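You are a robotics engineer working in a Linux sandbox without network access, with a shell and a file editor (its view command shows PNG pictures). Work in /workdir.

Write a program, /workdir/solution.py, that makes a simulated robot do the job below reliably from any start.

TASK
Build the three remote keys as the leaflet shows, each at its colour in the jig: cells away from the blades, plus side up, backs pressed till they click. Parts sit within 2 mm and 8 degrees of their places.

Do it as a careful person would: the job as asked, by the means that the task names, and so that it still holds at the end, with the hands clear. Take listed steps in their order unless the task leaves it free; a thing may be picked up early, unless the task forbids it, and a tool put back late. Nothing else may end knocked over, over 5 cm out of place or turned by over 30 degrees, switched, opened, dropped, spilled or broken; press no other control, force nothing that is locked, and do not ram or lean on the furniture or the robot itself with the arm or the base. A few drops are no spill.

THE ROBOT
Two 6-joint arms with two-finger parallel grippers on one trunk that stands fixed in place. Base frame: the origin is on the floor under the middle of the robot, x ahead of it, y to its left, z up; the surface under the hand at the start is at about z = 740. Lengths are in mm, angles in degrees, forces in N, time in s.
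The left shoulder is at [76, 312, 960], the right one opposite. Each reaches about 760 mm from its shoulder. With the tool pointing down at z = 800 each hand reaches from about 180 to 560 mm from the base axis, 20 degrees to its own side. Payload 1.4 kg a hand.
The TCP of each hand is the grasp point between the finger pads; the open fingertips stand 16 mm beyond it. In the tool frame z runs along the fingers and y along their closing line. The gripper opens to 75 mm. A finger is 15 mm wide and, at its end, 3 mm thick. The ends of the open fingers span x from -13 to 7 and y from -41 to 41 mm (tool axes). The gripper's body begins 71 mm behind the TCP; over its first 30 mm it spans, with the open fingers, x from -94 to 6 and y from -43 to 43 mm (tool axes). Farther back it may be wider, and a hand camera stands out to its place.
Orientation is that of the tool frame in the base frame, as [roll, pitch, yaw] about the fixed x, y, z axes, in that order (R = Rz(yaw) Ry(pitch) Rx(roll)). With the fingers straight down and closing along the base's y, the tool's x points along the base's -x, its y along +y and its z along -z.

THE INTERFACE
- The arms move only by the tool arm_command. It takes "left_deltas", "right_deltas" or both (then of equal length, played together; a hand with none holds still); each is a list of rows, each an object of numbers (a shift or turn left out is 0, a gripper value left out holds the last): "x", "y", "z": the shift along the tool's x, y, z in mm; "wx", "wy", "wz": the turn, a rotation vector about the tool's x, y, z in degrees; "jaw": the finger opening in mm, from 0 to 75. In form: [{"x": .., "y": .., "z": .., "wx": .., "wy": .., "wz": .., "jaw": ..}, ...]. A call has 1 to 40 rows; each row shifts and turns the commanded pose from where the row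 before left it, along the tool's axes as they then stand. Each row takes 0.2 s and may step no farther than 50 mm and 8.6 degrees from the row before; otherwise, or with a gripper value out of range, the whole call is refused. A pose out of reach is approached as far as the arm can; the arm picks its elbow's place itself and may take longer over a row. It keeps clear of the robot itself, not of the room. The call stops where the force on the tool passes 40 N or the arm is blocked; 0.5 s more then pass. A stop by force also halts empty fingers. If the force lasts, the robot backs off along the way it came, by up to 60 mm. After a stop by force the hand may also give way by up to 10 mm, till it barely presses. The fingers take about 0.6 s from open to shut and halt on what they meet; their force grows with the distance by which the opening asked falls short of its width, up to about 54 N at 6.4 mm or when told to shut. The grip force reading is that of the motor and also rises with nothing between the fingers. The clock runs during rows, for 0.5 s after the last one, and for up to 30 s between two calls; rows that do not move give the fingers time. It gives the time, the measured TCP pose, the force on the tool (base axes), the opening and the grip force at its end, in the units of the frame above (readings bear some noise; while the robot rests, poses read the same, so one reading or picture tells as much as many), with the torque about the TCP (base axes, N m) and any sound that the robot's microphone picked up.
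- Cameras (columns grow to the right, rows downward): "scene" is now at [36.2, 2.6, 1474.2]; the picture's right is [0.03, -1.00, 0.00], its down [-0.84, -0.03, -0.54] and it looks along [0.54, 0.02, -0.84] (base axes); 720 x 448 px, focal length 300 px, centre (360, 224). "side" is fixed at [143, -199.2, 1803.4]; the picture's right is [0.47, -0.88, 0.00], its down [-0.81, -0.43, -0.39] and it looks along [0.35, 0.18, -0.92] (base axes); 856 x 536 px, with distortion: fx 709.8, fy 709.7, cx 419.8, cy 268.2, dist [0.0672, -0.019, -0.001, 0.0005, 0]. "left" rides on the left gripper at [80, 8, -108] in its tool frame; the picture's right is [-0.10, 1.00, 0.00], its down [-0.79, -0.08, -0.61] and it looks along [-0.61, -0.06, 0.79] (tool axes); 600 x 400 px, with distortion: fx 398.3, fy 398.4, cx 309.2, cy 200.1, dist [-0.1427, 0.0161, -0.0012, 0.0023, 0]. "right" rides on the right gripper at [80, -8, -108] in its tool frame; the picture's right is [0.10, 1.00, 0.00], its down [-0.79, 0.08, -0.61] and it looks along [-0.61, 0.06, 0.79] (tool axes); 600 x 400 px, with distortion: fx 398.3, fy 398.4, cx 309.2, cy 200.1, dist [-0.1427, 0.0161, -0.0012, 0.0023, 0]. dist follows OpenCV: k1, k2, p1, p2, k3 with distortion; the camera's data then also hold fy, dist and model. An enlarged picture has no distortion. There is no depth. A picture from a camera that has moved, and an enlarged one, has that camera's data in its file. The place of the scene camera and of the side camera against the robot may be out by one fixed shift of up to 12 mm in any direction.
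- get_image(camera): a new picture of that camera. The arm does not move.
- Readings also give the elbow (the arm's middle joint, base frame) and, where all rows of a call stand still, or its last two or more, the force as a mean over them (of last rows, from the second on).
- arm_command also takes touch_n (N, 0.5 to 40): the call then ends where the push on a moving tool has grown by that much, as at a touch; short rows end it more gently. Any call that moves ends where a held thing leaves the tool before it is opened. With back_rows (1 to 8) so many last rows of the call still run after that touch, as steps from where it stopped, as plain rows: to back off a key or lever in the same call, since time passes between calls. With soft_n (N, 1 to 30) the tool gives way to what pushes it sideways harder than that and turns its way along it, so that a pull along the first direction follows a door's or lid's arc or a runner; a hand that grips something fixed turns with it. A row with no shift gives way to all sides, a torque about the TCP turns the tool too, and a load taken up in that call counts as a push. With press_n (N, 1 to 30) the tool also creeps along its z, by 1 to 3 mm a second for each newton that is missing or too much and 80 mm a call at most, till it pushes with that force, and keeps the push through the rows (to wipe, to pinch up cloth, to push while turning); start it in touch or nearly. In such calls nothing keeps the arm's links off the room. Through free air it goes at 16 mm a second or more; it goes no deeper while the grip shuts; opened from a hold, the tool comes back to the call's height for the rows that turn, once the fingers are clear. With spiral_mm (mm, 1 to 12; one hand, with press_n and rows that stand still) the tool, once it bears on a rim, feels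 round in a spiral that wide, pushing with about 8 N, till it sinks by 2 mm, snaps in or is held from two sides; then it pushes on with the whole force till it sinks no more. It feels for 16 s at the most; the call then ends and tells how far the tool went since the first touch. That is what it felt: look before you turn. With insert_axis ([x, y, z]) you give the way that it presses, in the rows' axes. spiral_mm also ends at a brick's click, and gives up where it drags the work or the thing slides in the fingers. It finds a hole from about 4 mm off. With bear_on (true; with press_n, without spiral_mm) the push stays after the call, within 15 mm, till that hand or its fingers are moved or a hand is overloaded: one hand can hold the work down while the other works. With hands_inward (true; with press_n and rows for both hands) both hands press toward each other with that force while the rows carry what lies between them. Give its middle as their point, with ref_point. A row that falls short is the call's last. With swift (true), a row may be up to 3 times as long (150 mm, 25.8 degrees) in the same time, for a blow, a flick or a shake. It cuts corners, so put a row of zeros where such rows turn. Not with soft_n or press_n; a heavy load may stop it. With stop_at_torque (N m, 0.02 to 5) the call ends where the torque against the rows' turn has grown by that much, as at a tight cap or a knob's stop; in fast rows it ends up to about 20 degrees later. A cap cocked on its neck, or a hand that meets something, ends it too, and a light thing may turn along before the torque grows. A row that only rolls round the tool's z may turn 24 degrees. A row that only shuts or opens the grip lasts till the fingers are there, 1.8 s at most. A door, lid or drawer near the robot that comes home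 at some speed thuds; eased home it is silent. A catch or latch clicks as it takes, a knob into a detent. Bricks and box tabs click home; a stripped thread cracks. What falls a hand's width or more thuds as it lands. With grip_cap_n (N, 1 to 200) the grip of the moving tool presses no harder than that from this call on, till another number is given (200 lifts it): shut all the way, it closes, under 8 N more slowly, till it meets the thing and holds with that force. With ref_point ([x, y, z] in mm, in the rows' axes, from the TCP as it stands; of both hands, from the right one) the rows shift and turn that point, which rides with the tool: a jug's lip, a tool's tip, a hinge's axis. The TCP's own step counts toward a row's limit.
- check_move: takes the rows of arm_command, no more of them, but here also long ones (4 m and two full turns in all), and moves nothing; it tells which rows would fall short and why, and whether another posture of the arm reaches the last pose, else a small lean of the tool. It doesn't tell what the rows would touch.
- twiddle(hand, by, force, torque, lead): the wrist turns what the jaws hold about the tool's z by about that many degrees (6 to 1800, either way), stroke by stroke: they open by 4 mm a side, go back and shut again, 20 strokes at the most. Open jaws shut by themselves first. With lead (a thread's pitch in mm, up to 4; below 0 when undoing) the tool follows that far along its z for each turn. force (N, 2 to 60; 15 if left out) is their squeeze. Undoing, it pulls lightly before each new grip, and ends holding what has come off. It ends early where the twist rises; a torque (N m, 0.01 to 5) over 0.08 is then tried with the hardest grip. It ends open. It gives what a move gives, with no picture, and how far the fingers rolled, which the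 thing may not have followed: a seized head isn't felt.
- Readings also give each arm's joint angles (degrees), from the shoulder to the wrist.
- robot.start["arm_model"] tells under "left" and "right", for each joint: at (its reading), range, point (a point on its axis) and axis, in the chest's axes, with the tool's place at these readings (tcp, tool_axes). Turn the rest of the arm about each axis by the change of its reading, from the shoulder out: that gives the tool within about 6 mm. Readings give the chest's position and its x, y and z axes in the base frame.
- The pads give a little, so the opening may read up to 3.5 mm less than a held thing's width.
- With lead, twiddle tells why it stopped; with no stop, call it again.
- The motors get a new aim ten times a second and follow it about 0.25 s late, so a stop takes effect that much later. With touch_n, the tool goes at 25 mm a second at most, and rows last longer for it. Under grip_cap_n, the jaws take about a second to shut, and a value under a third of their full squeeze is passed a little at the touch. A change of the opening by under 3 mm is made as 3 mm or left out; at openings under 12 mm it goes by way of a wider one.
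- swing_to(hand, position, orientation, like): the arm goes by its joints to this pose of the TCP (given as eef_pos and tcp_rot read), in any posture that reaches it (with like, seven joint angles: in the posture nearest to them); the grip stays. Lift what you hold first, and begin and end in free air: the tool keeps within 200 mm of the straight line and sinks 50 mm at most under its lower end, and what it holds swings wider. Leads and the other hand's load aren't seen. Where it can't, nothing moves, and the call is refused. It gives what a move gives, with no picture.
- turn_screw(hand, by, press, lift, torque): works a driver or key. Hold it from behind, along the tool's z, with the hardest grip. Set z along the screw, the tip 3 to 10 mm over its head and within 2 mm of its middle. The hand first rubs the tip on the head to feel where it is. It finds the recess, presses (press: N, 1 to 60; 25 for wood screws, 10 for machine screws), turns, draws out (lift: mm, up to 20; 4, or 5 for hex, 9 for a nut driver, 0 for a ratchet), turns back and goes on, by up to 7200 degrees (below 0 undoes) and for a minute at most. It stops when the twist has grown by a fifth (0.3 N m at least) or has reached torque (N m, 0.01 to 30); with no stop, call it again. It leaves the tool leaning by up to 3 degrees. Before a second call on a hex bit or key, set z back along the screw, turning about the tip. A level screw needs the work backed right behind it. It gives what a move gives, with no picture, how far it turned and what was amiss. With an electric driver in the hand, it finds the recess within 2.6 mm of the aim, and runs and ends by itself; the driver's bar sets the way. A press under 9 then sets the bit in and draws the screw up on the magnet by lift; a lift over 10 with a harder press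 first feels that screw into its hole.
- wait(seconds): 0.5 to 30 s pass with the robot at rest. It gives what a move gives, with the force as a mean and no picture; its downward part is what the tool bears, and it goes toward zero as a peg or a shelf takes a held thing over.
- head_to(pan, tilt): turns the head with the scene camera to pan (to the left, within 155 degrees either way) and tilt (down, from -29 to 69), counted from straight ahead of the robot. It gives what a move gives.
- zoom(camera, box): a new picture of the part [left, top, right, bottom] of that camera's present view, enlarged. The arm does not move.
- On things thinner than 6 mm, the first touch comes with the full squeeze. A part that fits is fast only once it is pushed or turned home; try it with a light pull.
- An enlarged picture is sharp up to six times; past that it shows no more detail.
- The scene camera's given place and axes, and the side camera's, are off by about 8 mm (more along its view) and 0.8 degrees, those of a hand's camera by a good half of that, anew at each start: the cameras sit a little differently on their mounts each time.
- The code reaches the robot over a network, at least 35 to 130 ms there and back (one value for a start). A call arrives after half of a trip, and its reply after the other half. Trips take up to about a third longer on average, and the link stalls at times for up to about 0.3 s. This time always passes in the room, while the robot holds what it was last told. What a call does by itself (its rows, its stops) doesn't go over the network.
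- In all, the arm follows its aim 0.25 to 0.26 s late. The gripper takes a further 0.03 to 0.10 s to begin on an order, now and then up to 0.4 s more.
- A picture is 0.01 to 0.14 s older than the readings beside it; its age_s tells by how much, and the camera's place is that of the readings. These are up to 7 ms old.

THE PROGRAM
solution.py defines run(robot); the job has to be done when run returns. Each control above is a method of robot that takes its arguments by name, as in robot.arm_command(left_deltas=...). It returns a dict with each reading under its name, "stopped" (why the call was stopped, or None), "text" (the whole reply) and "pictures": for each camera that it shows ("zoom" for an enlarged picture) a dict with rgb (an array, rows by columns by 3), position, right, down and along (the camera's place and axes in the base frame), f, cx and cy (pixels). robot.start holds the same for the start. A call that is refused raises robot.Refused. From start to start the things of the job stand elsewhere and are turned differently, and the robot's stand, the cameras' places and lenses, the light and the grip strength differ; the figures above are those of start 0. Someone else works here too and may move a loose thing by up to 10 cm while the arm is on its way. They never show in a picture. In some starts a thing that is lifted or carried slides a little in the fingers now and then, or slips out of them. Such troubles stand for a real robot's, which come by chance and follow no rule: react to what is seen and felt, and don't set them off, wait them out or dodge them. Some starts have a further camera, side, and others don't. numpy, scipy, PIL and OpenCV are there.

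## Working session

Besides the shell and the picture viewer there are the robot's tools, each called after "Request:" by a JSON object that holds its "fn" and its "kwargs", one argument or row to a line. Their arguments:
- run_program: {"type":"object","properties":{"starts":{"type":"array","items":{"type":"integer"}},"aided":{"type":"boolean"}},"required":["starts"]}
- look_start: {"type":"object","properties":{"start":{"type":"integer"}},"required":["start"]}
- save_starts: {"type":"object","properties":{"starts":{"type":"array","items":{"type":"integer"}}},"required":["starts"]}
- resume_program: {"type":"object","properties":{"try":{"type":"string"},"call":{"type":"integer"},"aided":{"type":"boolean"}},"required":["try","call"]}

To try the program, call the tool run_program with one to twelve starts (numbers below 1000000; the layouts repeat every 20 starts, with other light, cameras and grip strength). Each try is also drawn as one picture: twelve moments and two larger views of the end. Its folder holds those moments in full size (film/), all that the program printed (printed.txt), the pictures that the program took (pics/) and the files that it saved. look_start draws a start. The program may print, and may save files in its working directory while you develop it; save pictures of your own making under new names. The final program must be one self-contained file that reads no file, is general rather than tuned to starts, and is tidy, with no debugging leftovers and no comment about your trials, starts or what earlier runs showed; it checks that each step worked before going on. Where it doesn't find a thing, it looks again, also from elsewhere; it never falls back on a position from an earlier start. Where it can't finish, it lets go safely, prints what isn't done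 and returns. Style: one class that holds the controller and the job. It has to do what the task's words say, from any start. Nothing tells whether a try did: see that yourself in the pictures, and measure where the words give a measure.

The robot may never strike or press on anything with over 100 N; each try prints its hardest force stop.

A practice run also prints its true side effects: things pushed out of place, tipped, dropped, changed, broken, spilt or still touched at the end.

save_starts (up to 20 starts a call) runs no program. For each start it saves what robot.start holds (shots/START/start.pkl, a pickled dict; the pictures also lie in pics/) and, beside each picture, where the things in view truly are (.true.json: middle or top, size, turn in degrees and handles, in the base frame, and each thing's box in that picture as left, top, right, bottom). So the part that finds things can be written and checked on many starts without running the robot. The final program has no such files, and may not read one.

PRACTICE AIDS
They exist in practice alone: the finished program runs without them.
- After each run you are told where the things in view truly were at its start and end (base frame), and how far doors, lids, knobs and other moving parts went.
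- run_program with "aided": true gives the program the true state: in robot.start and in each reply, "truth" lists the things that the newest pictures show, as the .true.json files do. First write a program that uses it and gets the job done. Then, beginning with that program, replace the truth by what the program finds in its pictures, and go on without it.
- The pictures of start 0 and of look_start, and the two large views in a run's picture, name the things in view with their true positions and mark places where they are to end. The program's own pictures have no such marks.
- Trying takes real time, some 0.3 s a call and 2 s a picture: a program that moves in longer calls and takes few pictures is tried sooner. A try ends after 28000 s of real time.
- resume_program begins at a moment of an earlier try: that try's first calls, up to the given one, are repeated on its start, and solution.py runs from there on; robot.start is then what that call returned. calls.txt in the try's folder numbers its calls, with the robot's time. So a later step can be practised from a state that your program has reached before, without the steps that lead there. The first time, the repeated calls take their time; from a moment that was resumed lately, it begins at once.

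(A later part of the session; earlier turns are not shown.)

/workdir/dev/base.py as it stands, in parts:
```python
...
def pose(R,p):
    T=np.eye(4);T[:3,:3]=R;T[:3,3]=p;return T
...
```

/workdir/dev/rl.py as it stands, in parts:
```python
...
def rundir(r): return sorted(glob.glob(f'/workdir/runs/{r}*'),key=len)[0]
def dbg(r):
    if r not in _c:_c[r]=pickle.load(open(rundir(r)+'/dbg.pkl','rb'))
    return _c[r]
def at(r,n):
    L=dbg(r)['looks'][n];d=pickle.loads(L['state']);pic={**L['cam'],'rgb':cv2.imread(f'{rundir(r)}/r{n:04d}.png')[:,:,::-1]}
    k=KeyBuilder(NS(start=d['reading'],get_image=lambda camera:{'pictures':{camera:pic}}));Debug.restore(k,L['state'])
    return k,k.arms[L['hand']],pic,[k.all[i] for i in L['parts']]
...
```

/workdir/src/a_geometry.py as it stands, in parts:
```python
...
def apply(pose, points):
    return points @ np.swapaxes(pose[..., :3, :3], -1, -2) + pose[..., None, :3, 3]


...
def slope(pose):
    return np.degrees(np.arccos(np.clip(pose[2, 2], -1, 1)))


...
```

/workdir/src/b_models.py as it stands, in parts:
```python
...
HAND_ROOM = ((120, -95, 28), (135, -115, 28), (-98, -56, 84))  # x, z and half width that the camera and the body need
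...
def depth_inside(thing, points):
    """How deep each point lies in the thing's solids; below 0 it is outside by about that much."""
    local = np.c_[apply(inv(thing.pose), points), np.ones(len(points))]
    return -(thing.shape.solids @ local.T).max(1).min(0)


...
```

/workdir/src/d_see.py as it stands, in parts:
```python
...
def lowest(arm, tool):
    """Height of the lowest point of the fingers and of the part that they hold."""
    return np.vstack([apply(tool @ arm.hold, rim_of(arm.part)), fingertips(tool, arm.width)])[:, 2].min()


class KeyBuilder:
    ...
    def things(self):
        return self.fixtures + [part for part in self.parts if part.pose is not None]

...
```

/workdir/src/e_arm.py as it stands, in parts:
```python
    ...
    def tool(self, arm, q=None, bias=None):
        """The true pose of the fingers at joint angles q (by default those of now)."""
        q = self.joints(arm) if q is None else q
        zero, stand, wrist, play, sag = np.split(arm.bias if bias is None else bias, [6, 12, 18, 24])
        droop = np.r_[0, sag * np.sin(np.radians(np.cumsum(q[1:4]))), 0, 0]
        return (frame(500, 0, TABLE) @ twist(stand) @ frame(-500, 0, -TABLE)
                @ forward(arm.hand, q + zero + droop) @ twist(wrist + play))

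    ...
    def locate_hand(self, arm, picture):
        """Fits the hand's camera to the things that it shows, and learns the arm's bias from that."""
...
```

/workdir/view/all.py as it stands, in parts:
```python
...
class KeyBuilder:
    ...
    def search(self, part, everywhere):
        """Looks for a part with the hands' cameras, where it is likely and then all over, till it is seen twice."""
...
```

```bash
cd /workdir && cat src/b_models.py; cat dev/rl.py
```

```text
# ---------------------------------------------------------------- shapes
# A part's frame lies in the middle of its underside, with x toward the blade. A shape is a set of
# edge samples (point, tangent, colour step, visibility rule), a set of convex solids, its size (length,
# width, corner radius, height), some spots on its face that show its colour, and a spot to touch it at.

TABLE, TRAY_TOP, JIG_TOP, POST_TOP = 740.0, 746.0, 752.0, 755.0
NEST_PITCH, DOT_X, HOLDER_X, CELL_POST_X, POST_ROWS = 75.0, -52.0, -15.0, 65.8, (-64, 0, 64)
SHELL_FLOOR, SHELL_RIM, BOARD_TOP, HOLDER_RIM, CELL_TOP, BACK_LIP, BACK_TOP = 3.0, 8.0, 3.4, 7.0, 3.2, 1.8, 9.0
LEFT_POSTS = ((-45, 59.6, 19, 0), (CELL_POST_X, 11.7, 11.7, 5.85))  # x, length, width, corner radius
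RIGHT_POSTS = ((-45, 53.4, 14, 0), (45, 53.4, 21.4, 0))
COLOURS = ("red", "white", "blue")
TINT = {"red": (1, -0.5, -0.5), "blue": (-0.7, -0.3, 1), "white": (1, 1, 1), "green": (-0.4, 1, -0.6),
        "gold": (0.9, 0.3, -0.6), "black": (-0.3, -1, -0.3), "holder": (0.6, -1, 0.4),
        "jig": (1, -0.2, -0.2), "tray": (0.3, -1, -1), "pad": (1, -0.5, 0.8)}
ALWAYS, FAR_SIDE, NEAR_SIDE = 0, -1, 1


def edge(point, tangent, tint, rule=ALWAYS, either=False):
    """One sample. Its tint grows toward the left of the tangent, or either way."""
    return np.r_[point, tangent / norm(tangent), TINT[tint] / norm(TINT[tint]), rule, either]


def outline(length, width, radius, z, tint, at=(0, 0), rule=ALWAYS, hole=False, either=False, step=3.5):
    """Samples round a level rectangle with rounded corners."""
    samples = []
    for k, (a, b) in enumerate(((length, width), (width, length)) * 2):
        side = frame(*at, z, yaw=90 * k)
        straight, bends = int((b - 2 * radius) / step), int(np.ceil(1.57 * radius / step))
        spots = [frame(a / 2, (b - 2 * radius) * ((i + 0.5) / straight - 0.5)) for i in range(straight)]
        spots += [frame(a / 2 - radius, b / 2 - radius, yaw=90 * (i + 0.5) / bends) @ frame(radius)
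                  for i in range(bends)]
        for spot in spots:
            spot = side @ spot
            samples.append(edge(spot[:3, 3], spot[:3, 1] * (-1 if hole else 1), tint, rule, either))
    return samples


def circle(radius, z, tint, **options):
    return outline(2 * radius, 2 * radius, radius, z, tint, **{"step": 2.5, **options})


def prism(length, width, radius, bottom, top, at=(0, 0), yaw=0.0):
    """The ten bounding planes of an upright block with rounded corners."""
    angle = np.radians(np.arange(0, 360, 45))
    c, s = np.cos(angle), np.sin(angle)
    reach = (length / 2 - radius) * abs(c) + (width / 2 - radius) * abs(s) + radius
    planes = np.r_[np.c_[c, s, 0 * c, -reach], [[0, 0, 1, -top], [0, 0, -1, bottom]]]
    return planes @ inv(frame(*at, yaw=yaw))


def shape(edges, solids, size=None, face=(), touch=None):
    return SimpleNamespace(edges=np.array(edges), solids=np.array(solids), size=size,
                           face=[spot[:3] for spot in face], touch=touch)


def plate(length, width, thickness, tint, x=0.0):
    edges = outline(length, width, 0, -0.5, tint, (x, 0), FAR_SIDE, step=9)
    for a in (1, -1):
        for b in (1, -1):
            edges += circle(3.5, 1.1, "white", at=(x + a * (length / 2 - 6.4), b * (width / 2 - 6.4)), step=3)
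    return edges, [prism(length, width, 0, -thickness, -0.5, (x, 0))]


def jig_shape(colours):
    edges, solids = plate(141, 235, JIG_TOP - TABLE, "jig", 7)
    for y, colour in zip((NEST_PITCH, 0, -NEST_PITCH), colours):
        edges += circle(8, 0, colour or "white", at=(DOT_X, y), either=not colour)
        bars = [(15.4, 3.8, a * 26.3, b * 22.1) for a in (1, -1) for b in (1, -1)]
        bars += [(3.8, 15.2, 37.1, 16.3), (3.8, 15.2, 37.1, -16.3), (3.8, 47.9, -37.1, 0)]
        for length, width, a, b in bars:
            edges += outline(length, width, 0, 3.1, "white", (a, y + b), step=5)
            solids.append(prism(length, width, 0, 0, 3.1, (a, y + b)))
    return shape(edges, solids)


def tray_shape(posts):
    edges, solids = plate(189, 189, TRAY_TOP - TABLE, "tray")
    solids += [prism(length, width, radius, 0, POST_TOP - TRAY_TOP, (x, y))
               for x, length, width, radius in posts for y in POST_ROWS]
    return shape(edges, solids)


def shell_shape(colour):
    edges = (outline(68.2, 38.2, 7.4, SHELL_RIM, colour, rule=FAR_SIDE)
             + outline(68.2, 38.2, 7.4, 0.9, colour, rule=NEAR_SIDE)
             + outline(68.2, 38.2, 7.4, SHELL_RIM, "white", rule=NEAR_SIDE)
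             + outline(61.9, 31.9, 4.3, SHELL_RIM, "white", hole=True)
             + outline(38.3, 8.2, 0, 5.2, "white", (54.9, 0), either=True, step=9))
    for x in (-16, 0, 16):
        edges += outline(10.5, 18.5, 0, SHELL_FLOOR, colour, (x, 0), hole=True, step=5)
    solids = [prism(68, 38, 7.4, 0.9, SHELL_FLOOR - 0.2), prism(40, 8, 0, 3, 5.2, (54, 0))]
    for sign in (1, -1):
        solids += [prism(58, 3, 0, 1, SHELL_RIM, (0, 17.5 * sign)), prism(3, 28, 0, 1, SHELL_RIM, (32.5 * sign, 0))]
    return shape(edges, solids, (68, 38, 7.4, SHELL_RIM), outline(65, 35, 6, SHELL_RIM, colour), (8, 0, SHELL_FLOOR))


def board_shape():
    at = (HOLDER_X, 0)
    edges = (outline(60.6, 30.6, 4.4, BOARD_TOP, "green", rule=FAR_SIDE, step=4.5)
             + outline(60.6, 30.6, 4.4, 2.2, "green", rule=NEAR_SIDE, step=4.5)
             + outline(12, 10.9, 5.45, BOARD_TOP, "gold", (-14, 0), step=2)
             + outline(9, 3.2, 0, 4.7, "white", (9.2, 9.5), step=1.5)
             + outline(1.8, 21.7, 0, BOARD_TOP, "gold", (26, 0), step=1.8)
             + outline(10, 10, 0, 4.6, "holder", (16, 0), FAR_SIDE)
             + outline(10, 10, 0, BOARD_TOP, "holder", (16, 0), NEAR_SIDE))
    for radius, hole in ((12.4, False), (10.5, True)):
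        edges += circle(radius, HOLDER_RIM, "holder", at=at, rule=FAR_SIDE, hole=hole, step=7)
        edges += circle(radius, BOARD_TOP, "holder", at=at, rule=NEAR_SIDE, hole=hole, step=7)
    solids = [prism(60.6, 30.6, 4.4, 2.2, BOARD_TOP)]
    for yaw in range(0, 360, 45):
        solids.append(prism(1.9, 8, 0, 2.2, HOLDER_RIM, (frame(*at, yaw=yaw) @ frame(11.4))[:2, 3], yaw))
    face = outline(21, 26, 0, BOARD_TOP, "green", (13, 0))
    return shape(edges, solids, (60.6, 30.6, 4.4, HOLDER_RIM), face, (2, 0, BOARD_TOP))


def cell_shape(radius, dim=False):
    """A cell mirrors its surroundings: it is bright, but under the hand it may be dim."""
    edges = circle(radius, CELL_TOP, "white", step=1.6, either=dim)
    if dim:
        edges += circle(10, 0.2, "white", rule=NEAR_SIDE, either=True)
    face = circle(7, CELL_TOP, "white") + circle(3.5, CELL_TOP, "white")
    return shape(edges, [prism(19, 19, 9.5, 0, CELL_TOP)], (20, 20, 10, CELL_TOP), face, (0, 0, CELL_TOP))


def standing_shape(part):
    """A part that stands on its edge shows the top of its rim."""
    length, width, radius, thickness = part.shape.size
    thickness -= 2.4 * (part.kind == "back")
    edges = [edge((x, side * thickness / 2, z + width / 2), side * np.array([along, 0, up]), part.tint)
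             for x, z, _, along, up, *_ in outline(length, width, radius, 0, part.tint, step=1.4)
             for side in (1, -1) if z > width / 2 - 3.5]
    return shape(edges, [prism(length - 6, 1, 0, 0, width - 6)])


def blade_shape():
    edges = outline(38.3, 8.2, 0, 5.2, "white", (54.9, 0), either=True, step=2)
    return shape(edges, [prism(68, 38, 7.4, 0.9, SHELL_RIM)])


def back_shape(colour):
    edges = (outline(68.2, 38.15, 7.4, BACK_TOP - 1, colour, rule=FAR_SIDE)
             + outline(68.2, 38.15, 7.4, BACK_LIP, colour, rule=NEAR_SIDE)
             + outline(68.2, 38.15, 7.4, BACK_TOP - 1, "white", rule=NEAR_SIDE, step=6)
             + outline(65.5, 35.45, 6.05, BACK_TOP, "white", rule=NEAR_SIDE, step=7))
    face = outline(50, 20, 0, BACK_TOP, colour)
    solids = [prism(68, 38, 7.4, BACK_LIP, BACK_TOP - 1)]
    return shape(edges, solids, (68, 38, 7.4, BACK_TOP), face, (0, 0, BACK_TOP))


def shell_underside(colour):
    edges = (outline(68.2, 38.2, 7.4, SHELL_RIM - 0.5, colour, rule=FAR_SIDE)
             + outline(68.2, 38.2, 7.4, 0, colour, rule=NEAR_SIDE)
             + outline(38.3, 8.2, 0, 5.2, "white", (54.9, 0), either=True, step=5))
    for x in (-16, 0, 16):
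        edges += outline(10.2, 18.2, 0, SHELL_RIM, colour, (x, 0), hole=True, step=2.5)
    solids = [prism(68, 38, 7.4, 0, SHELL_RIM - 0.9), prism(40, 8, 0, 3, 5.2, (54, 0))]
    return shape(edges, solids, (68, 38, 7.4, SHELL_RIM), outline(55, 28, 4, SHELL_RIM, colour), (8, 0, SHELL_RIM))


def board_underside():
    edges = (outline(60.6, 30.6, 4.4, HOLDER_RIM - 2.2, "green", rule=FAR_SIDE)
             + outline(60.6, 30.6, 4.4, HOLDER_RIM - BOARD_TOP, "green", rule=NEAR_SIDE))
    for x in (-22, 0, 22):
        edges += outline(6, 18, 0, HOLDER_RIM, "pad", (x, 0), FAR_SIDE, step=2.5)
        edges += outline(6, 18, 0, HOLDER_RIM - 2.2, "pad", (x, 0), NEAR_SIDE, step=5)
    face = outline(22, 24, 0, HOLDER_RIM - 2.2, "green")
    solids = [prism(60.6, 30.6, 4.4, HOLDER_RIM - BOARD_TOP, HOLDER_RIM - 2.2)]
    return shape(edges, solids, (60.6, 30.6, 4.4, HOLDER_RIM), face, (0, 0, HOLDER_RIM))


def back_underside(colour):
    edges = (outline(68.2, 38.15, 7.4, BACK_TOP - BACK_LIP, colour, rule=FAR_SIDE)
             + outline(68.2, 38.15, 7.4, 1, colour, rule=NEAR_SIDE)
             + outline(68.2, 38.15, 7.4, BACK_TOP - BACK_LIP, "white", rule=NEAR_SIDE)
             + outline(58.4, 28.4, 2.6, BACK_TOP, "white", hole=True, step=2))
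    solids = [prism(68, 38, 7.4, 1, BACK_TOP - BACK_LIP)]
    return shape(edges, solids, (68, 38, 7.4, BACK_TOP), outline(64, 34, 6, 7.2, colour), (0, 0, 2))


def key_shape(colour):
    """A shell with its back on."""
    top = SHELL_RIM - BACK_LIP + BACK_TOP
    edges = (outline(68.2, 38.15, 7.4, top - 1, colour, rule=FAR_SIDE)
             + outline(68.2, 38.2, 7.4, 0.9, colour, rule=NEAR_SIDE)
             + outline(38.3, 8.2, 0, 5.2, "white", (54.9, 0), either=True, step=6))
    solids = [prism(68, 38, 7.4, 0.9, top - 1), prism(40, 8, 0, 3, 5.2, (54, 0))]
    return shape(edges, solids, (68, 38, 7.4, top), outline(50, 20, 0, top, colour), (0, 0, top))


def hull(corners):
    """The bounding planes of some points, repeated to a common number."""
    return np.resize(np.unique(ConvexHull(corners).equations.round(6), axis=0), (10, 4))


FINGER_OUTLINE = np.array([[-30.3, 0.87, -12], [-17.35, 0, 2], [-5.2, 0.05, 16], [5.2, 0.1, 16],
                           [5.8, 2.7, 16.2], [5.9, 7.53, -11.4], [6.3, 19.25, -40]])
FINGER_SECTIONS = ((16, -5.2, 2.7), (-11.4, -30, 7.6), (-66, -72, 31))  # z, rear x, thickness
FINGER_ROOM = ((16, -5, 2.7), (9, -12, 4), (0, -20, 5.5), (-10, -33, 8), (-24, -46, 13), (-40, -62, 19))
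HAND_ROOM = ((120, -95, 28), (135, -115, 28), (-98, -56, 84))  # x, z and half width that the camera and the body need


def gripper_shape(opening):
    """Both fingers and the gripper's body, in the tool's frame."""
    edges, solids = [], [prism(104, 150, 0, -101, -61, (-42, 0))]
    for sign in (1, -1):
        for piece in (FINGER_SECTIONS[:2], FINGER_SECTIONS[1:]):
            solids.append(hull([(x, sign * (opening / 2 + y), z) for z, rear, thickness in piece
                                for x in (5.8, rear) for y in (0, thickness)]))
        line = (FINGER_OUTLINE + [0, opening / 2, 0]) * [1, sign, 1]
        for a, b in zip(line, line[1:]):
            edges += [edge(a + t * (b - a), (a - b) * sign, "black") for t in np.linspace(0.2, 0.8, 5)]
    return shape(edges, solids)


def depth_inside(thing, points):
    """How deep each point lies in the thing's solids; below 0 it is outside by about that much."""
    local = np.c_[apply(inv(thing.pose), points), np.ones(len(points))]
    return -(thing.shape.solids @ local.T).max(1).min(0)


BLADE = blade_shape()
PLUS_UP, DIM_PLUS_UP = cell_shape(10), cell_shape(10, dim=True)
MINUS_UP, DIM_MINUS_UP = cell_shape(9.6), cell_shape(9.6, dim=True)


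def dim_shape(part):
    return DIM_PLUS_UP if part.shape is PLUS_UP else DIM_MINUS_UP if part.shape is MINUS_UP else part.shape


# replay helpers: rebuild the state at a look of a run
from lib import *
exec(open('/workdir/dev/dbg.py').read().split('def _wrap')[0].replace("open('log.txt','w')","open('/dev/null','w')"))
np.set_printoptions(precision=2,suppress=True,linewidth=170)
_c={}
def rundir(r): return sorted(glob.glob(f'/workdir/runs/{r}*'),key=len)[0]
def dbg(r):
    if r not in _c:_c[r]=pickle.load(open(rundir(r)+'/dbg.pkl','rb'))
    return _c[r]
def at(r,n):
    L=dbg(r)['looks'][n];d=pickle.loads(L['state']);pic={**L['cam'],'rgb':cv2.imread(f'{rundir(r)}/r{n:04d}.png')[:,:,::-1]}
    k=KeyBuilder(NS(start=d['reading'],get_image=lambda camera:{'pictures':{camera:pic}}));Debug.restore(k,L['state'])
    return k,k.arms[L['hand']],pic,[k.all[i] for i in L['parts']]
def topdown(view,pose,z,w,h,s=12):
    x,y=np.meshgrid(np.arange(-w,w,1/s),np.arange(h,-h,-1/s));return np.clip(sample(view,project(view,apply(inv(view.camera)@pose,np.stack([x,y,0*x+z],-1))))[:,:,::-1],0,255)
def hview(r,h):
    H=dbg(r)['heads'][h];return NS(**H['view'],gradients={},image=np.float32(cv2.imread(f'{rundir(r)}/h{h:04d}.png')[:,:,::-1]))
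def hat(r,h):
    st=dbg(r)['heads'][h]['state'];k=KeyBuilder(NS(start=pickle.loads(st)['reading']));Debug.restore(k,st);return k,hview(r,h)
def crop(v,p,w=60,s=3):
    u=project(v,apply(inv(v.camera),np.array([p],float)))[0];return cv2.resize(cv2.getRectSubPix(v.image[:,:,::-1].clip(0,255).astype(np.uint8),(2*w,2*w),tuple(map(float,u))),None,fx=s,fy=s,interpolation=cv2.INTER_CUBIC)
```

```bash
cd /workdir/dev && export OMP_NUM_THREADS=1 && cat > /tmp/a.py <<'E'
from rl import *
r='071_start232';D=dbg(r)
for c in D['calls']:
    n,rd=c[0],c[1]
    if 843<=n<=889 and 'left_eef_pos' in rd: print(n,np.array(rd['left_eef_pos']),np.array(rd['left_ft_force']),rd['left_opening'],rd['left_gripper_force'], np.array(rd['left_joint angles']), (rd.get('stopped') or '')[:400])
ims=[cv2.imread(f'{rundir(r)}/o{n:04d}.jpg') for n in (844,846,859,885)]
print([i.shape for i in ims])
ims=[cv2.resize(i,(900,600)) for i in ims]
cv2.imwrite('/workdir/view/a.png',np.vstack([np.hstack(ims[:2]),np.hstack(ims[2:])]))
E
python3 /tmp/a.py 2>&1 || (cp /tmp/a.py _a.py && python3 _a.py)
```

```text
Traceback (most recent call last):
  File "/tmp/a.py", line 1, in <module>
    from rl import *
ModuleNotFoundError: No module named 'rl'
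843 [556.8  15.8 767.7] [ 1.9 -0.3 -0.3] 28.9 0.1 [ 25.9  63.3   0.   59.7  29.2  69.  -30.7] 
845 [557.6  14.2 763.5] [-4.   2.3  2.2] 28.9 0.2 [ 26.1  63.9   0.   59.7  28.4  69.2 -30.6] 
847 [558.9  16.7 759.9] [-8.7  2.5  4.7] 28.9 0.8 [ 25.7  64.4   0.   59.6  28.1  69.  -30.4] 
848 [557.1  13.8 760. ] [-5.5  3.2  6.1] 28.9 0.2 [ 26.   64.3   0.   59.7  28.   68.9 -30.5] 
849 [557.3  14.1 759.9] [-5.8  2.7  5.4] 28.9 0.8 [ 26.   64.3   0.   59.6  28.1  69.1 -30.5] 
850 [559.   16.9 759.7] [-3.5  1.1  5.6] 28.9 0.5 [ 25.7  64.3   0.   59.7  28.   68.9 -30.6] 
851 [557.3  14.2 759.8] [-5.5  3.5  5. ] 28.9 0.6 [ 26.   64.3   0.   59.7  28.   69.  -30.6] 
852 [557.3  14.2 759.7] [-5.1  2.7  6.3] 28.9 0.6 [ 26.   64.3   0.   59.7  28.   69.  -30.5] 
853 [557.3  14.2 759.7] [-6.5  4.8  5.7] 28.9 0.3 [ 26.   64.3   0.   59.7  28.   69.  -30.5] 
854 [557.4  14.5 759.3] [-10.6   5.4   5.7] 28.9 1.1 [ 26.   64.5   0.   59.4  28.3  69.1 -30.5] 
855 [557.2  14.3 759.4] [-3.1  3.1  9. ] 28.9 1.1 [ 26.   64.4   0.   59.5  28.2  69.  -30.5] 
856 [557.5  14.5 759.5] [-1.8  2.5 10.1] 28.9 1.6 [ 26.   64.4   0.   59.5  28.1  69.1 -30.4] 
857 [558.5  15.9 758.9] [-7.5  3.6  7.8] 28.9 1.1 [ 25.6  64.6   0.   59.3  28.3  68.3 -30.6] 
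858 [557.3  14.1 759. ] [-3.4  3.9  7.9] 28.9 0.1 [ 25.8  64.6   0.   59.4  28.2  68.4 -30.4] 
860 [557.5  14.3 759.7] [-3.1  3.1  5. ] 28.9 0.1 [ 25.9  64.6   0.   59.2  28.5  68.6 -30.6] 
861 [557.6  14.1 760. ] [0.8 1.9 3.8] 28.9 0.7 [ 25.9  64.6   0.   59.1  28.6  68.5 -30.5] 
862 [557.2  14.2 759.3] [-8.2  6.7  7. ] 28.9 1.2 [ 26.   64.5   0.   59.3  28.4  68.8 -30.5] 
863 [557.4  14.3 759.6] [-2.2  3.4  7. ] 28.9 0.7 [ 25.9  64.5   0.   59.4  28.3  68.7 -30.5] 
864 [557.4  14.2 759.4] [-4.2  4.4  6.3] 28.9 0.7 [ 25.9  64.5   0.   59.3  28.3  68.7 -30.5] 
865 [557.3  14.  759.3] [-7.9  5.6  6. ] 28.9 0.7 [ 26.   64.7   0.   58.8  28.8  68.7 -30.6] 
866 [557.3  13.7 760.2] [1.1 4.  7.6] 28.9 0.2 [ 26.1  64.6   0.   59.   28.7  69.  -30.6] 
867 [557.4  14.2 759.7] [-1.9  2.4  8.2] 28.9 0.1 [ 26.   64.7   0.   58.9  28.8  69.  -30.5] 
868 [557.4  14.2 759.9] [0.6 2.6 7.6] 28.9 0.1 [ 26.   64.6   0.   58.9  28.8  69.  -30.5] 
869 [557.4  14.2 759.5] [0.7 2.6 8.5] 28.9 0.3 [ 26.   64.6   0.   59.   28.8  69.  -30.5] 
870 [557.5  14.4 759.4] [-2.1  3.6  8.1] 28.9 0.4 [ 26.   64.7   0.   58.9  28.8  69.1 -30.5] 
871 [557.4  14.3 759.3] [-0.3  3.3 10.3] 28.9 0.4 [ 26.   64.7   0.   59.   28.7  69.1 -30.5] 
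873 [558.8  16.5 760. ] [ 1.  -0.9  6.9] 28.9 1.0 [ 25.7  64.6   0.   58.9  28.8  68.7 -30.6] 
874 [557.3  14.2 759.9] [-1.   3.3  6.4] 28.9 0.5 [ 26.   64.6   0.   59.   28.7  68.9 -30.5] 
875 [557.4  14.1 759.9] [-0.1  1.5  7.4] 28.9 0.5 [ 26.   64.6   0.   59.   28.7  68.8 -30.6] 
876 [557.3  14.  759.7] [-1.9  3.5  7.2] 28.9 0.6 [ 26.   64.7   0.   59.   28.7  68.8 -30.6] 
877 [557.3  14.  759.8] [-3.1  4.7  7.9] 28.9 0.6 [ 26.1  64.7   0.   58.9  28.8  69.1 -30.6] 
878 [557.2  13.9 759.9] [-2.1  4.1  7.4] 28.9 0.3 [ 26.   64.7   0.   58.8  28.9  68.9 -30.6] 
879 [557.3  14.2 759.7] [-2.4  3.4  7.2] 28.9 0.3 [ 26.   64.7   0.   58.8  28.9  69.  -30.5] 
880 [557.2  14.1 759.4] [-1.2  3.9  8.9] 28.9 0.7 [ 26.   64.7   0.   58.8  28.9  69.  -30.5] 
881 [557.2  14.1 759.5] [-1.7  4.7  8.1] 28.9 0.6 [ 26.1  64.7   0.   58.8  28.9  69.1 -30.6] 
882 [558.6  16.7 758.7] [-6.3  3.3  8.9] 28.9 0.9 [ 25.6  64.8   0.   58.9  28.7  68.4 -30.6] 
883 [557.3  14.3 758.5] [-8.7  5.5  8.5] 28.9 0.0 [ 25.9  64.9   0.   58.8  28.9  68.5 -30.6] 
884 [557.2  14.2 758.6] [-1.2  3.9  9.2] 28.9 0.0 [ 25.9  64.8   0.   58.8  28.8  68.5 -30.6] 
886 [559.7  10.4 761.1] [ 6.8 -2.2 -0.3] 16.8 0.3 [ 25.9  64.8   0.   58.7  28.   67.8 -30.4] stopped in row 1 (left hand): the force on the tool passed its limit at 83 N (the readings are from after the stop); the commanded pose is now the measured one
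887 [547.7  28.9 788.5] [ 2.5 -1.6 -1.4] 16.8 0.0 [ 24.8  58.5   0.   64.   30.9  67.7 -31.5] 
888 [547.7  28.8 788.4] [ 4.  -1.2 -0.8] 16.8 0.0 [ 24.8  58.6   0.   64.   30.8  67.7 -31.4] 
889 [546.8  28.3 787.4] [ 1.1 -1.  -0.5] 16.8 0.1 [ 24.9  58.6   0.   64.   30.8  67.8 -31.4] 
[(600, 900, 3), (600, 900, 3), (600, 900, 3), (600, 900, 3)]
```

View /workdir/view/a.png

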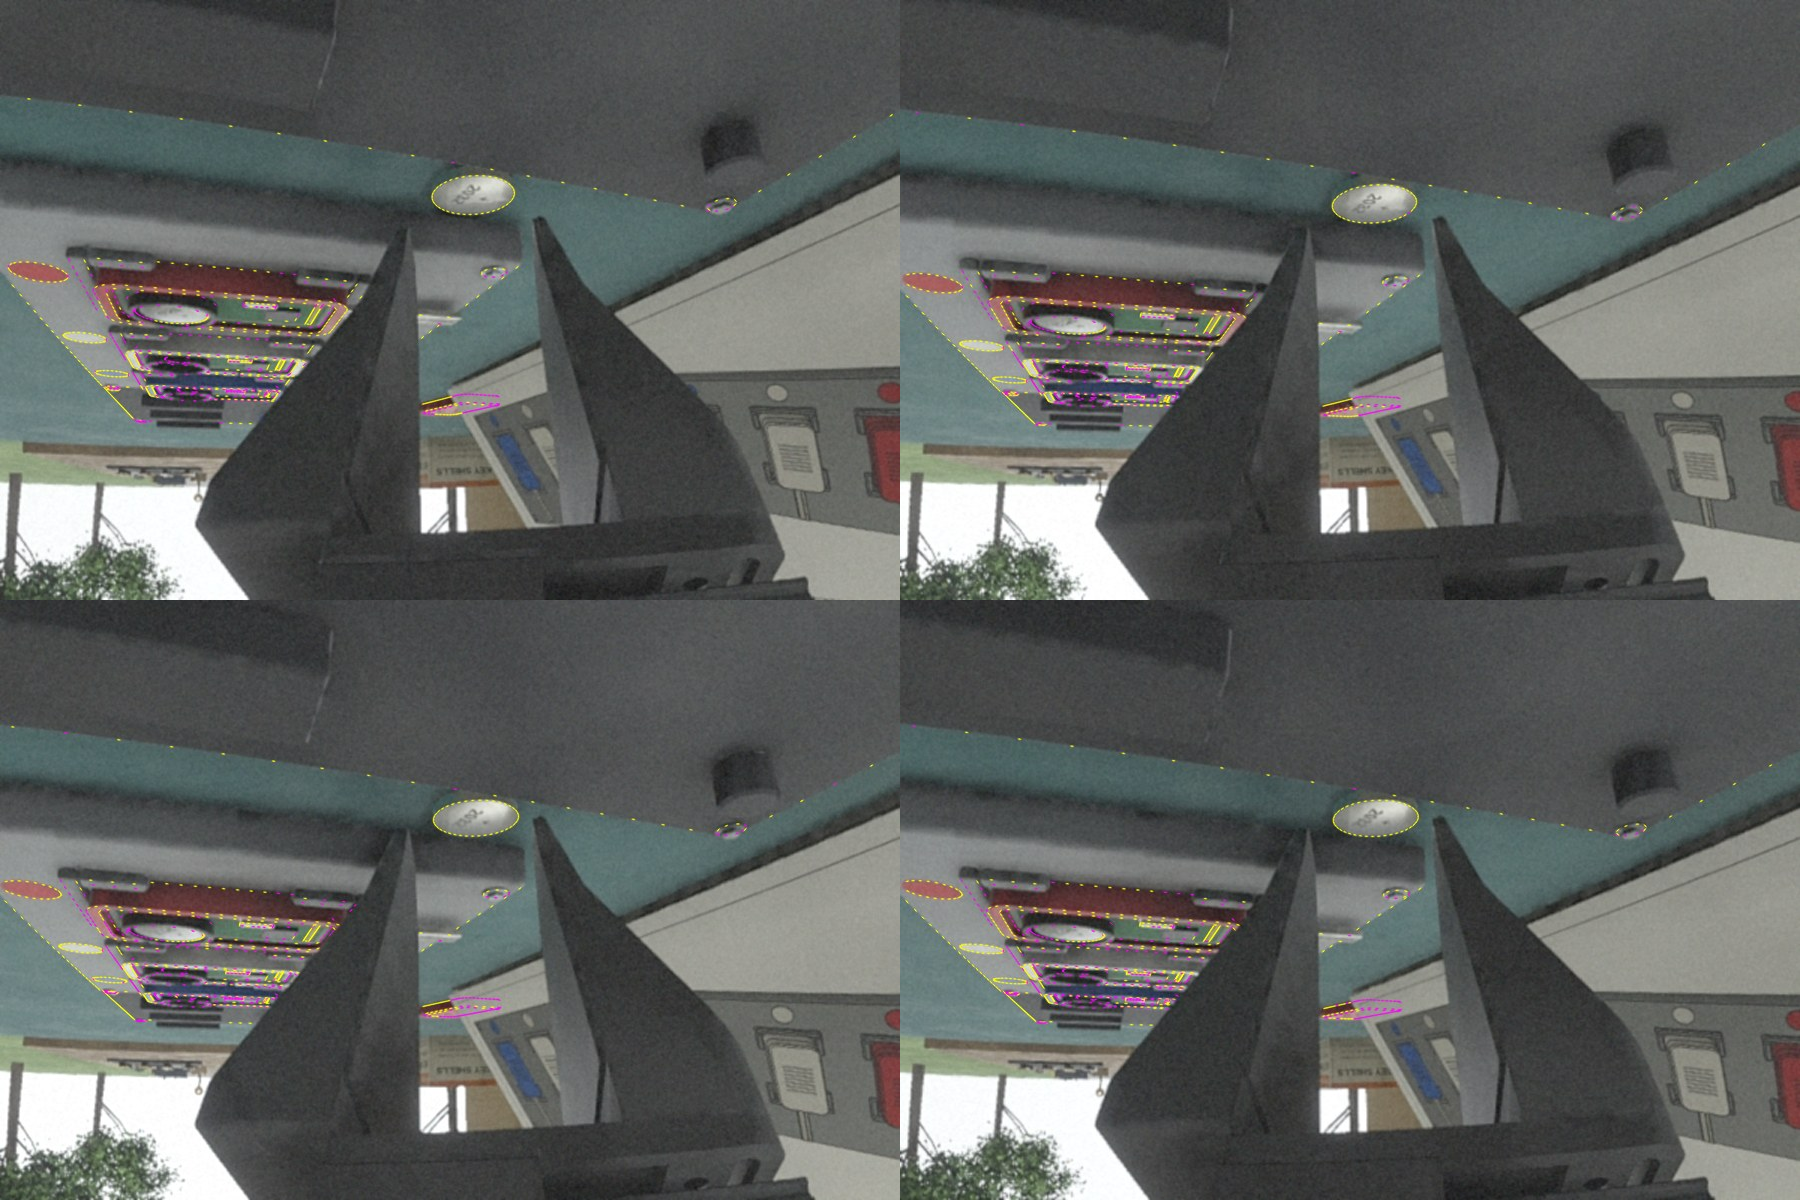

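```bash
cd /workdir/dev && export OMP_NUM_THREADS=1 && cat > _a.py <<'E'
from rl import *
r='071_start232'
k,arm,pic,parts=at(r,885)
v=k.locate_hand(arm,pic);tool=k.tool(arm)
op=28.9
pts=np.array([(x, s*(op/2+y), z) for z in np.arange(16,-10,-1.) for x in (5.2,-5.2) for y in (0,2.7) for s in (1,-1)])
P=apply(tool,pts)
for t in k.things():
    d=depth_inside(t,P)
    if d.max()>-6: print(getattr(t,'kind','fix'),t.pose[:3,3],d.max(),pts[d.argmax()],P[d.argmax()])
r='071_start238';D=dbg(r)
for c in D['calls']:
    n,rd=c[0],c[1]
    if 785<=n<=793 and 'left_eef_pos' in rd: print(n,np.array(rd['left_eef_pos']),np.array(rd['left_ft_force']),rd['left_opening'],rd['left_gripper_force'], np.array(rd['left_joint angles']), c[2]['left'] if isinstance(c[2],dict) else c[2],(rd.get('stopped') or '')[:100])
k,arm,pic,parts=at(r,789)
v=k.locate_hand(arm,pic);tool=k.tool(arm)
print(tool[:3,3],180-slope(tool),lowest(arm,tool),(tool@arm.mount)[:3,3],apply(tool,np.array([(x,y,z) for x,z,s in HAND_ROOM for y in (-s,s)])))
E
python3 _a.py; cd ..; grep -h "servo" runs/06[0-5]*/log.txt runs/071*/log.txt | python3 -c "
import sys,re,numpy as np
A=[]
for l in sys.stdin:
    m=re.search(r'servo (\d+) left \[(.*?)\] F \[(.*?)\]',l)
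    if m: A.append([int(m[1]),*map(float,m[2].split()),*map(float,m[3].split())])
A=np.array(A);print(len(A))
B=A[A[:,0]>=6];print(len(B),np.percentile(B[:,3],[1,10,50,90,99,99.9]))
print(B[B[:,3]>2.2])
"; grep -n "def lowest" -A8 src/*.py; grep -n "def fingertips" -A5 src/*.py
```

```text
fix [ 517.63 -117.73  752.  ] -2.1963182611101217 [ -5.2  -17.15  16.  ] [561.49   1.22 751.42]
fix [546.77 127.05 746.  ] -4.61427559652833 [ 5.2  17.15 10.  ] [586.81  27.24 749.75]
cell [575.06  15.48 739.99] -3.5901581176413213 [ 5.2  14.45 16.  ] [585.85  22.91 744.88]
785 [331.1 -28.  812.4] [ 3.4 -4.2 -1.9] 18.5 15.3 [ 48.5  26.    0.  117.2   3.5  83.3  -7. ] [ 48.79  25.17 117.98   2.33  83.84  -7.53] 
787 [339.5 -44.1 767.4] [-1.6  2.9  1.6] 18.5 15.1 [ 49.   35.9   0.  113.6  -2.1  83.2  -6.6] [ 49.23  36.42 113.54  -3.28  83.22  -6.23] 
788 [342.9 -41.8 770.8] [ 1.1 -2.7 -2.4] 18.5 14.9 [ 48.5  35.3   0.  114.   -2.3  83.2  -6.6] [ 48.16  33.85 114.76  -2.92  83.22  -6.42] 
790 [342.3 -42.9 760.3] [0.7 0.  0.8] 18.5 15.4 [ 48.7  37.1   0.  114.   -4.   83.2  -6.6] [ 48.3   38.49 114.64  -5.06  83.22  -6.42] stopped in row 1 (left hand): the force on the tool passed its limit at 40 N (the readings are from 
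791 [334.  -30.5 795.5] [ 1.9 -3.3 -1. ] 18.5 14.6 [ 48.4  29.2   0.  117.    0.7  83.1  -6.8] [ 48.3   38.49 114.64  -5.06  83.22  -6.42] 
792 [334.  -30.6 795.3] [ 1.9 -3.3 -2. ] 18.5 15.2 [ 48.4  29.2   0.  117.    0.7  83.1  -6.7] [ 48.3   38.49 114.64  -5.06  83.22  -6.42] 
793 [333.5 -31.2 795. ] [-1.1  0.7 -0.4] 18.5 15.2 [ 48.5  29.3   0.  117.    0.6  83.2  -6.7] [ 48.37  29.23 117.01   0.7   83.11  -6.7 ] 
[334.78 -44.29 767.57] 32.24169089670687 750.4458777024815 [268.58  71.83 815.51] [[ 229.52   69.14  783.81]
 [ 276.8    99.16  783.99]
 [ 216.98   88.84  792.73]
 [ 264.25  118.86  792.91]
 [ 292.02 -134.24  866.94]
 [ 433.84  -44.18  867.49]]
4160
576 [-2.325 -0.9    0.4    1.8    4.925  6.655]
[[ 6.   1.  -0.6  3.   0.2 -0.5 -0.1 -1.7  0.1  2.6]
 [ 6.   0.2  0.2  7.   0.1 -0.  -0.3 -2.5  3.7  4.5]
 [ 6.   0.1 -0.5  5.6 -0.1  0.   0.1 -2.1  2.2  3.8]
 [ 6.   1.9 -0.1  2.9  0.3 -0.7 -0.4 -1.   0.9  2.8]
 [12.   1.3 -0.3  2.5 -0.2 -0.  -0.1 -1.8  0.2 -1.2]
 [10.   3.4 -2.3  3.8 -0.5 -0.4 -0.1  7.7 -5.3 -1.3]
 [10.   2.2 -0.9  2.4 -0.3 -0.4 -0.1  0.4  0.   0.9]
 [10.   0.3 -0.2  2.6  0.4  0.3  0.3 -2.9  2.2 -0.7]
 [12.   2.3 -0.1  3.   0.1 -0.3 -0.1  0.1  0.2 -0.3]
 [12.   1.5  0.4  3.   0.1 -0.1  0.2  2.6  0.9  0.2]
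 [10.   1.4 -1.1  2.8 -0.2 -0.2  0.1  1.1 -0.9  0.9]
 [12.  -1.8 -0.7  3.5 -0.3  0.1  0.  -3.5 -1.7  6.7]
 [12.   0.4  0.8  3.6  0.2 -0.1 -0.1 -0.2  1.3  6.7]
 [12.   0.3  0.8  3.3  0.4 -0.3 -0.1  0.2  2.9  5.8]
 [12.   0.2 -0.5  2.4  0.1 -0.1  0.1 -7.2  2.6  3.4]
 [12.   1.4 -0.3  4.3 -0.2 -0.3 -0.  -3.4  0.7  7.9]
 [12.   0.5 -0.5  3.8 -0.2 -0.2  0.  -1.   1.3  7.6]
 [12.   0.4 -0.   4.1 -0.1 -0.2  0.   0.1  0.2  7.1]
 [12.   1.5  1.4  2.4  0.3 -0.4 -0.1  5.  -1.3  3.1]
 [12.  -1.6 -0.1  4.8 -0.6  0.8 -0.1 -3.4  3.9  7.9]
 [12.  -1.5 -0.4  5.3 -0.1  0.6 -0.1 -0.3  3.3 10.3]
 [12.  -1.2  0.3  4.8 -0.5  0.8 -0.2 -1.2  3.9  9.2]
 [12.   2.1  2.1  2.5  0.5 -0.8  0.1  3.2  2.7  1.4]
 [12.   0.9  0.4  6.3  0.2 -0.5  0.1 -5.9  2.6  8.4]
 [12.   0.9  0.5  6.4  0.3 -0.3  0.2  6.7  1.3  9.9]
 [12.   0.8  0.2  6.   0.1 -0.2  0.1  4.8  1.  10.5]
 [12.   1.6  0.4  3.4  0.1 -0.   0.   2.3  0.6 -1.2]
 [10.   3.4 -2.6  3.3 -0.3 -0.6 -0.2 -2.9  2.6 -0.7]
 [12.   1.   1.   2.3 -0.  -0.3  0.   4.9  0.5  3.3]]
src/d_see.py:69:def lowest(arm, tool):
src/d_see.py-70-    """Height of the lowest point of the fingers and of the part that they hold."""
src/d_see.py-71-    return np.vstack([apply(tool @ arm.hold, rim_of(arm.part)), fingertips(tool, arm.width)])[:, 2].min()
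src/d_see.py-72-
src/d_see.py-73-
src/d_see.py-74-class KeyBuilder:
src/d_see.py-75-    def __init__(self, robot):
src/d_see.py-76-        self.robot, self.reading = robot, robot.start
src/d_see.py-77-        self.rng = np.random.default_rng(0)
src/d_see.py:47:def fingertips(tool, opening):
src/d_see.py-48-    """The corners of the fingers' ends."""
src/d_see.py-49-    return apply(tool, np.array([(x, y * opening / 2, TIP[2]) for x in (-5.2, 5.2) for y in (-1, 1)]))
src/d_see.py-50-
src/d_see.py-51-
src/d_see.py-52-def new_part(kind, tint, *faces):
```

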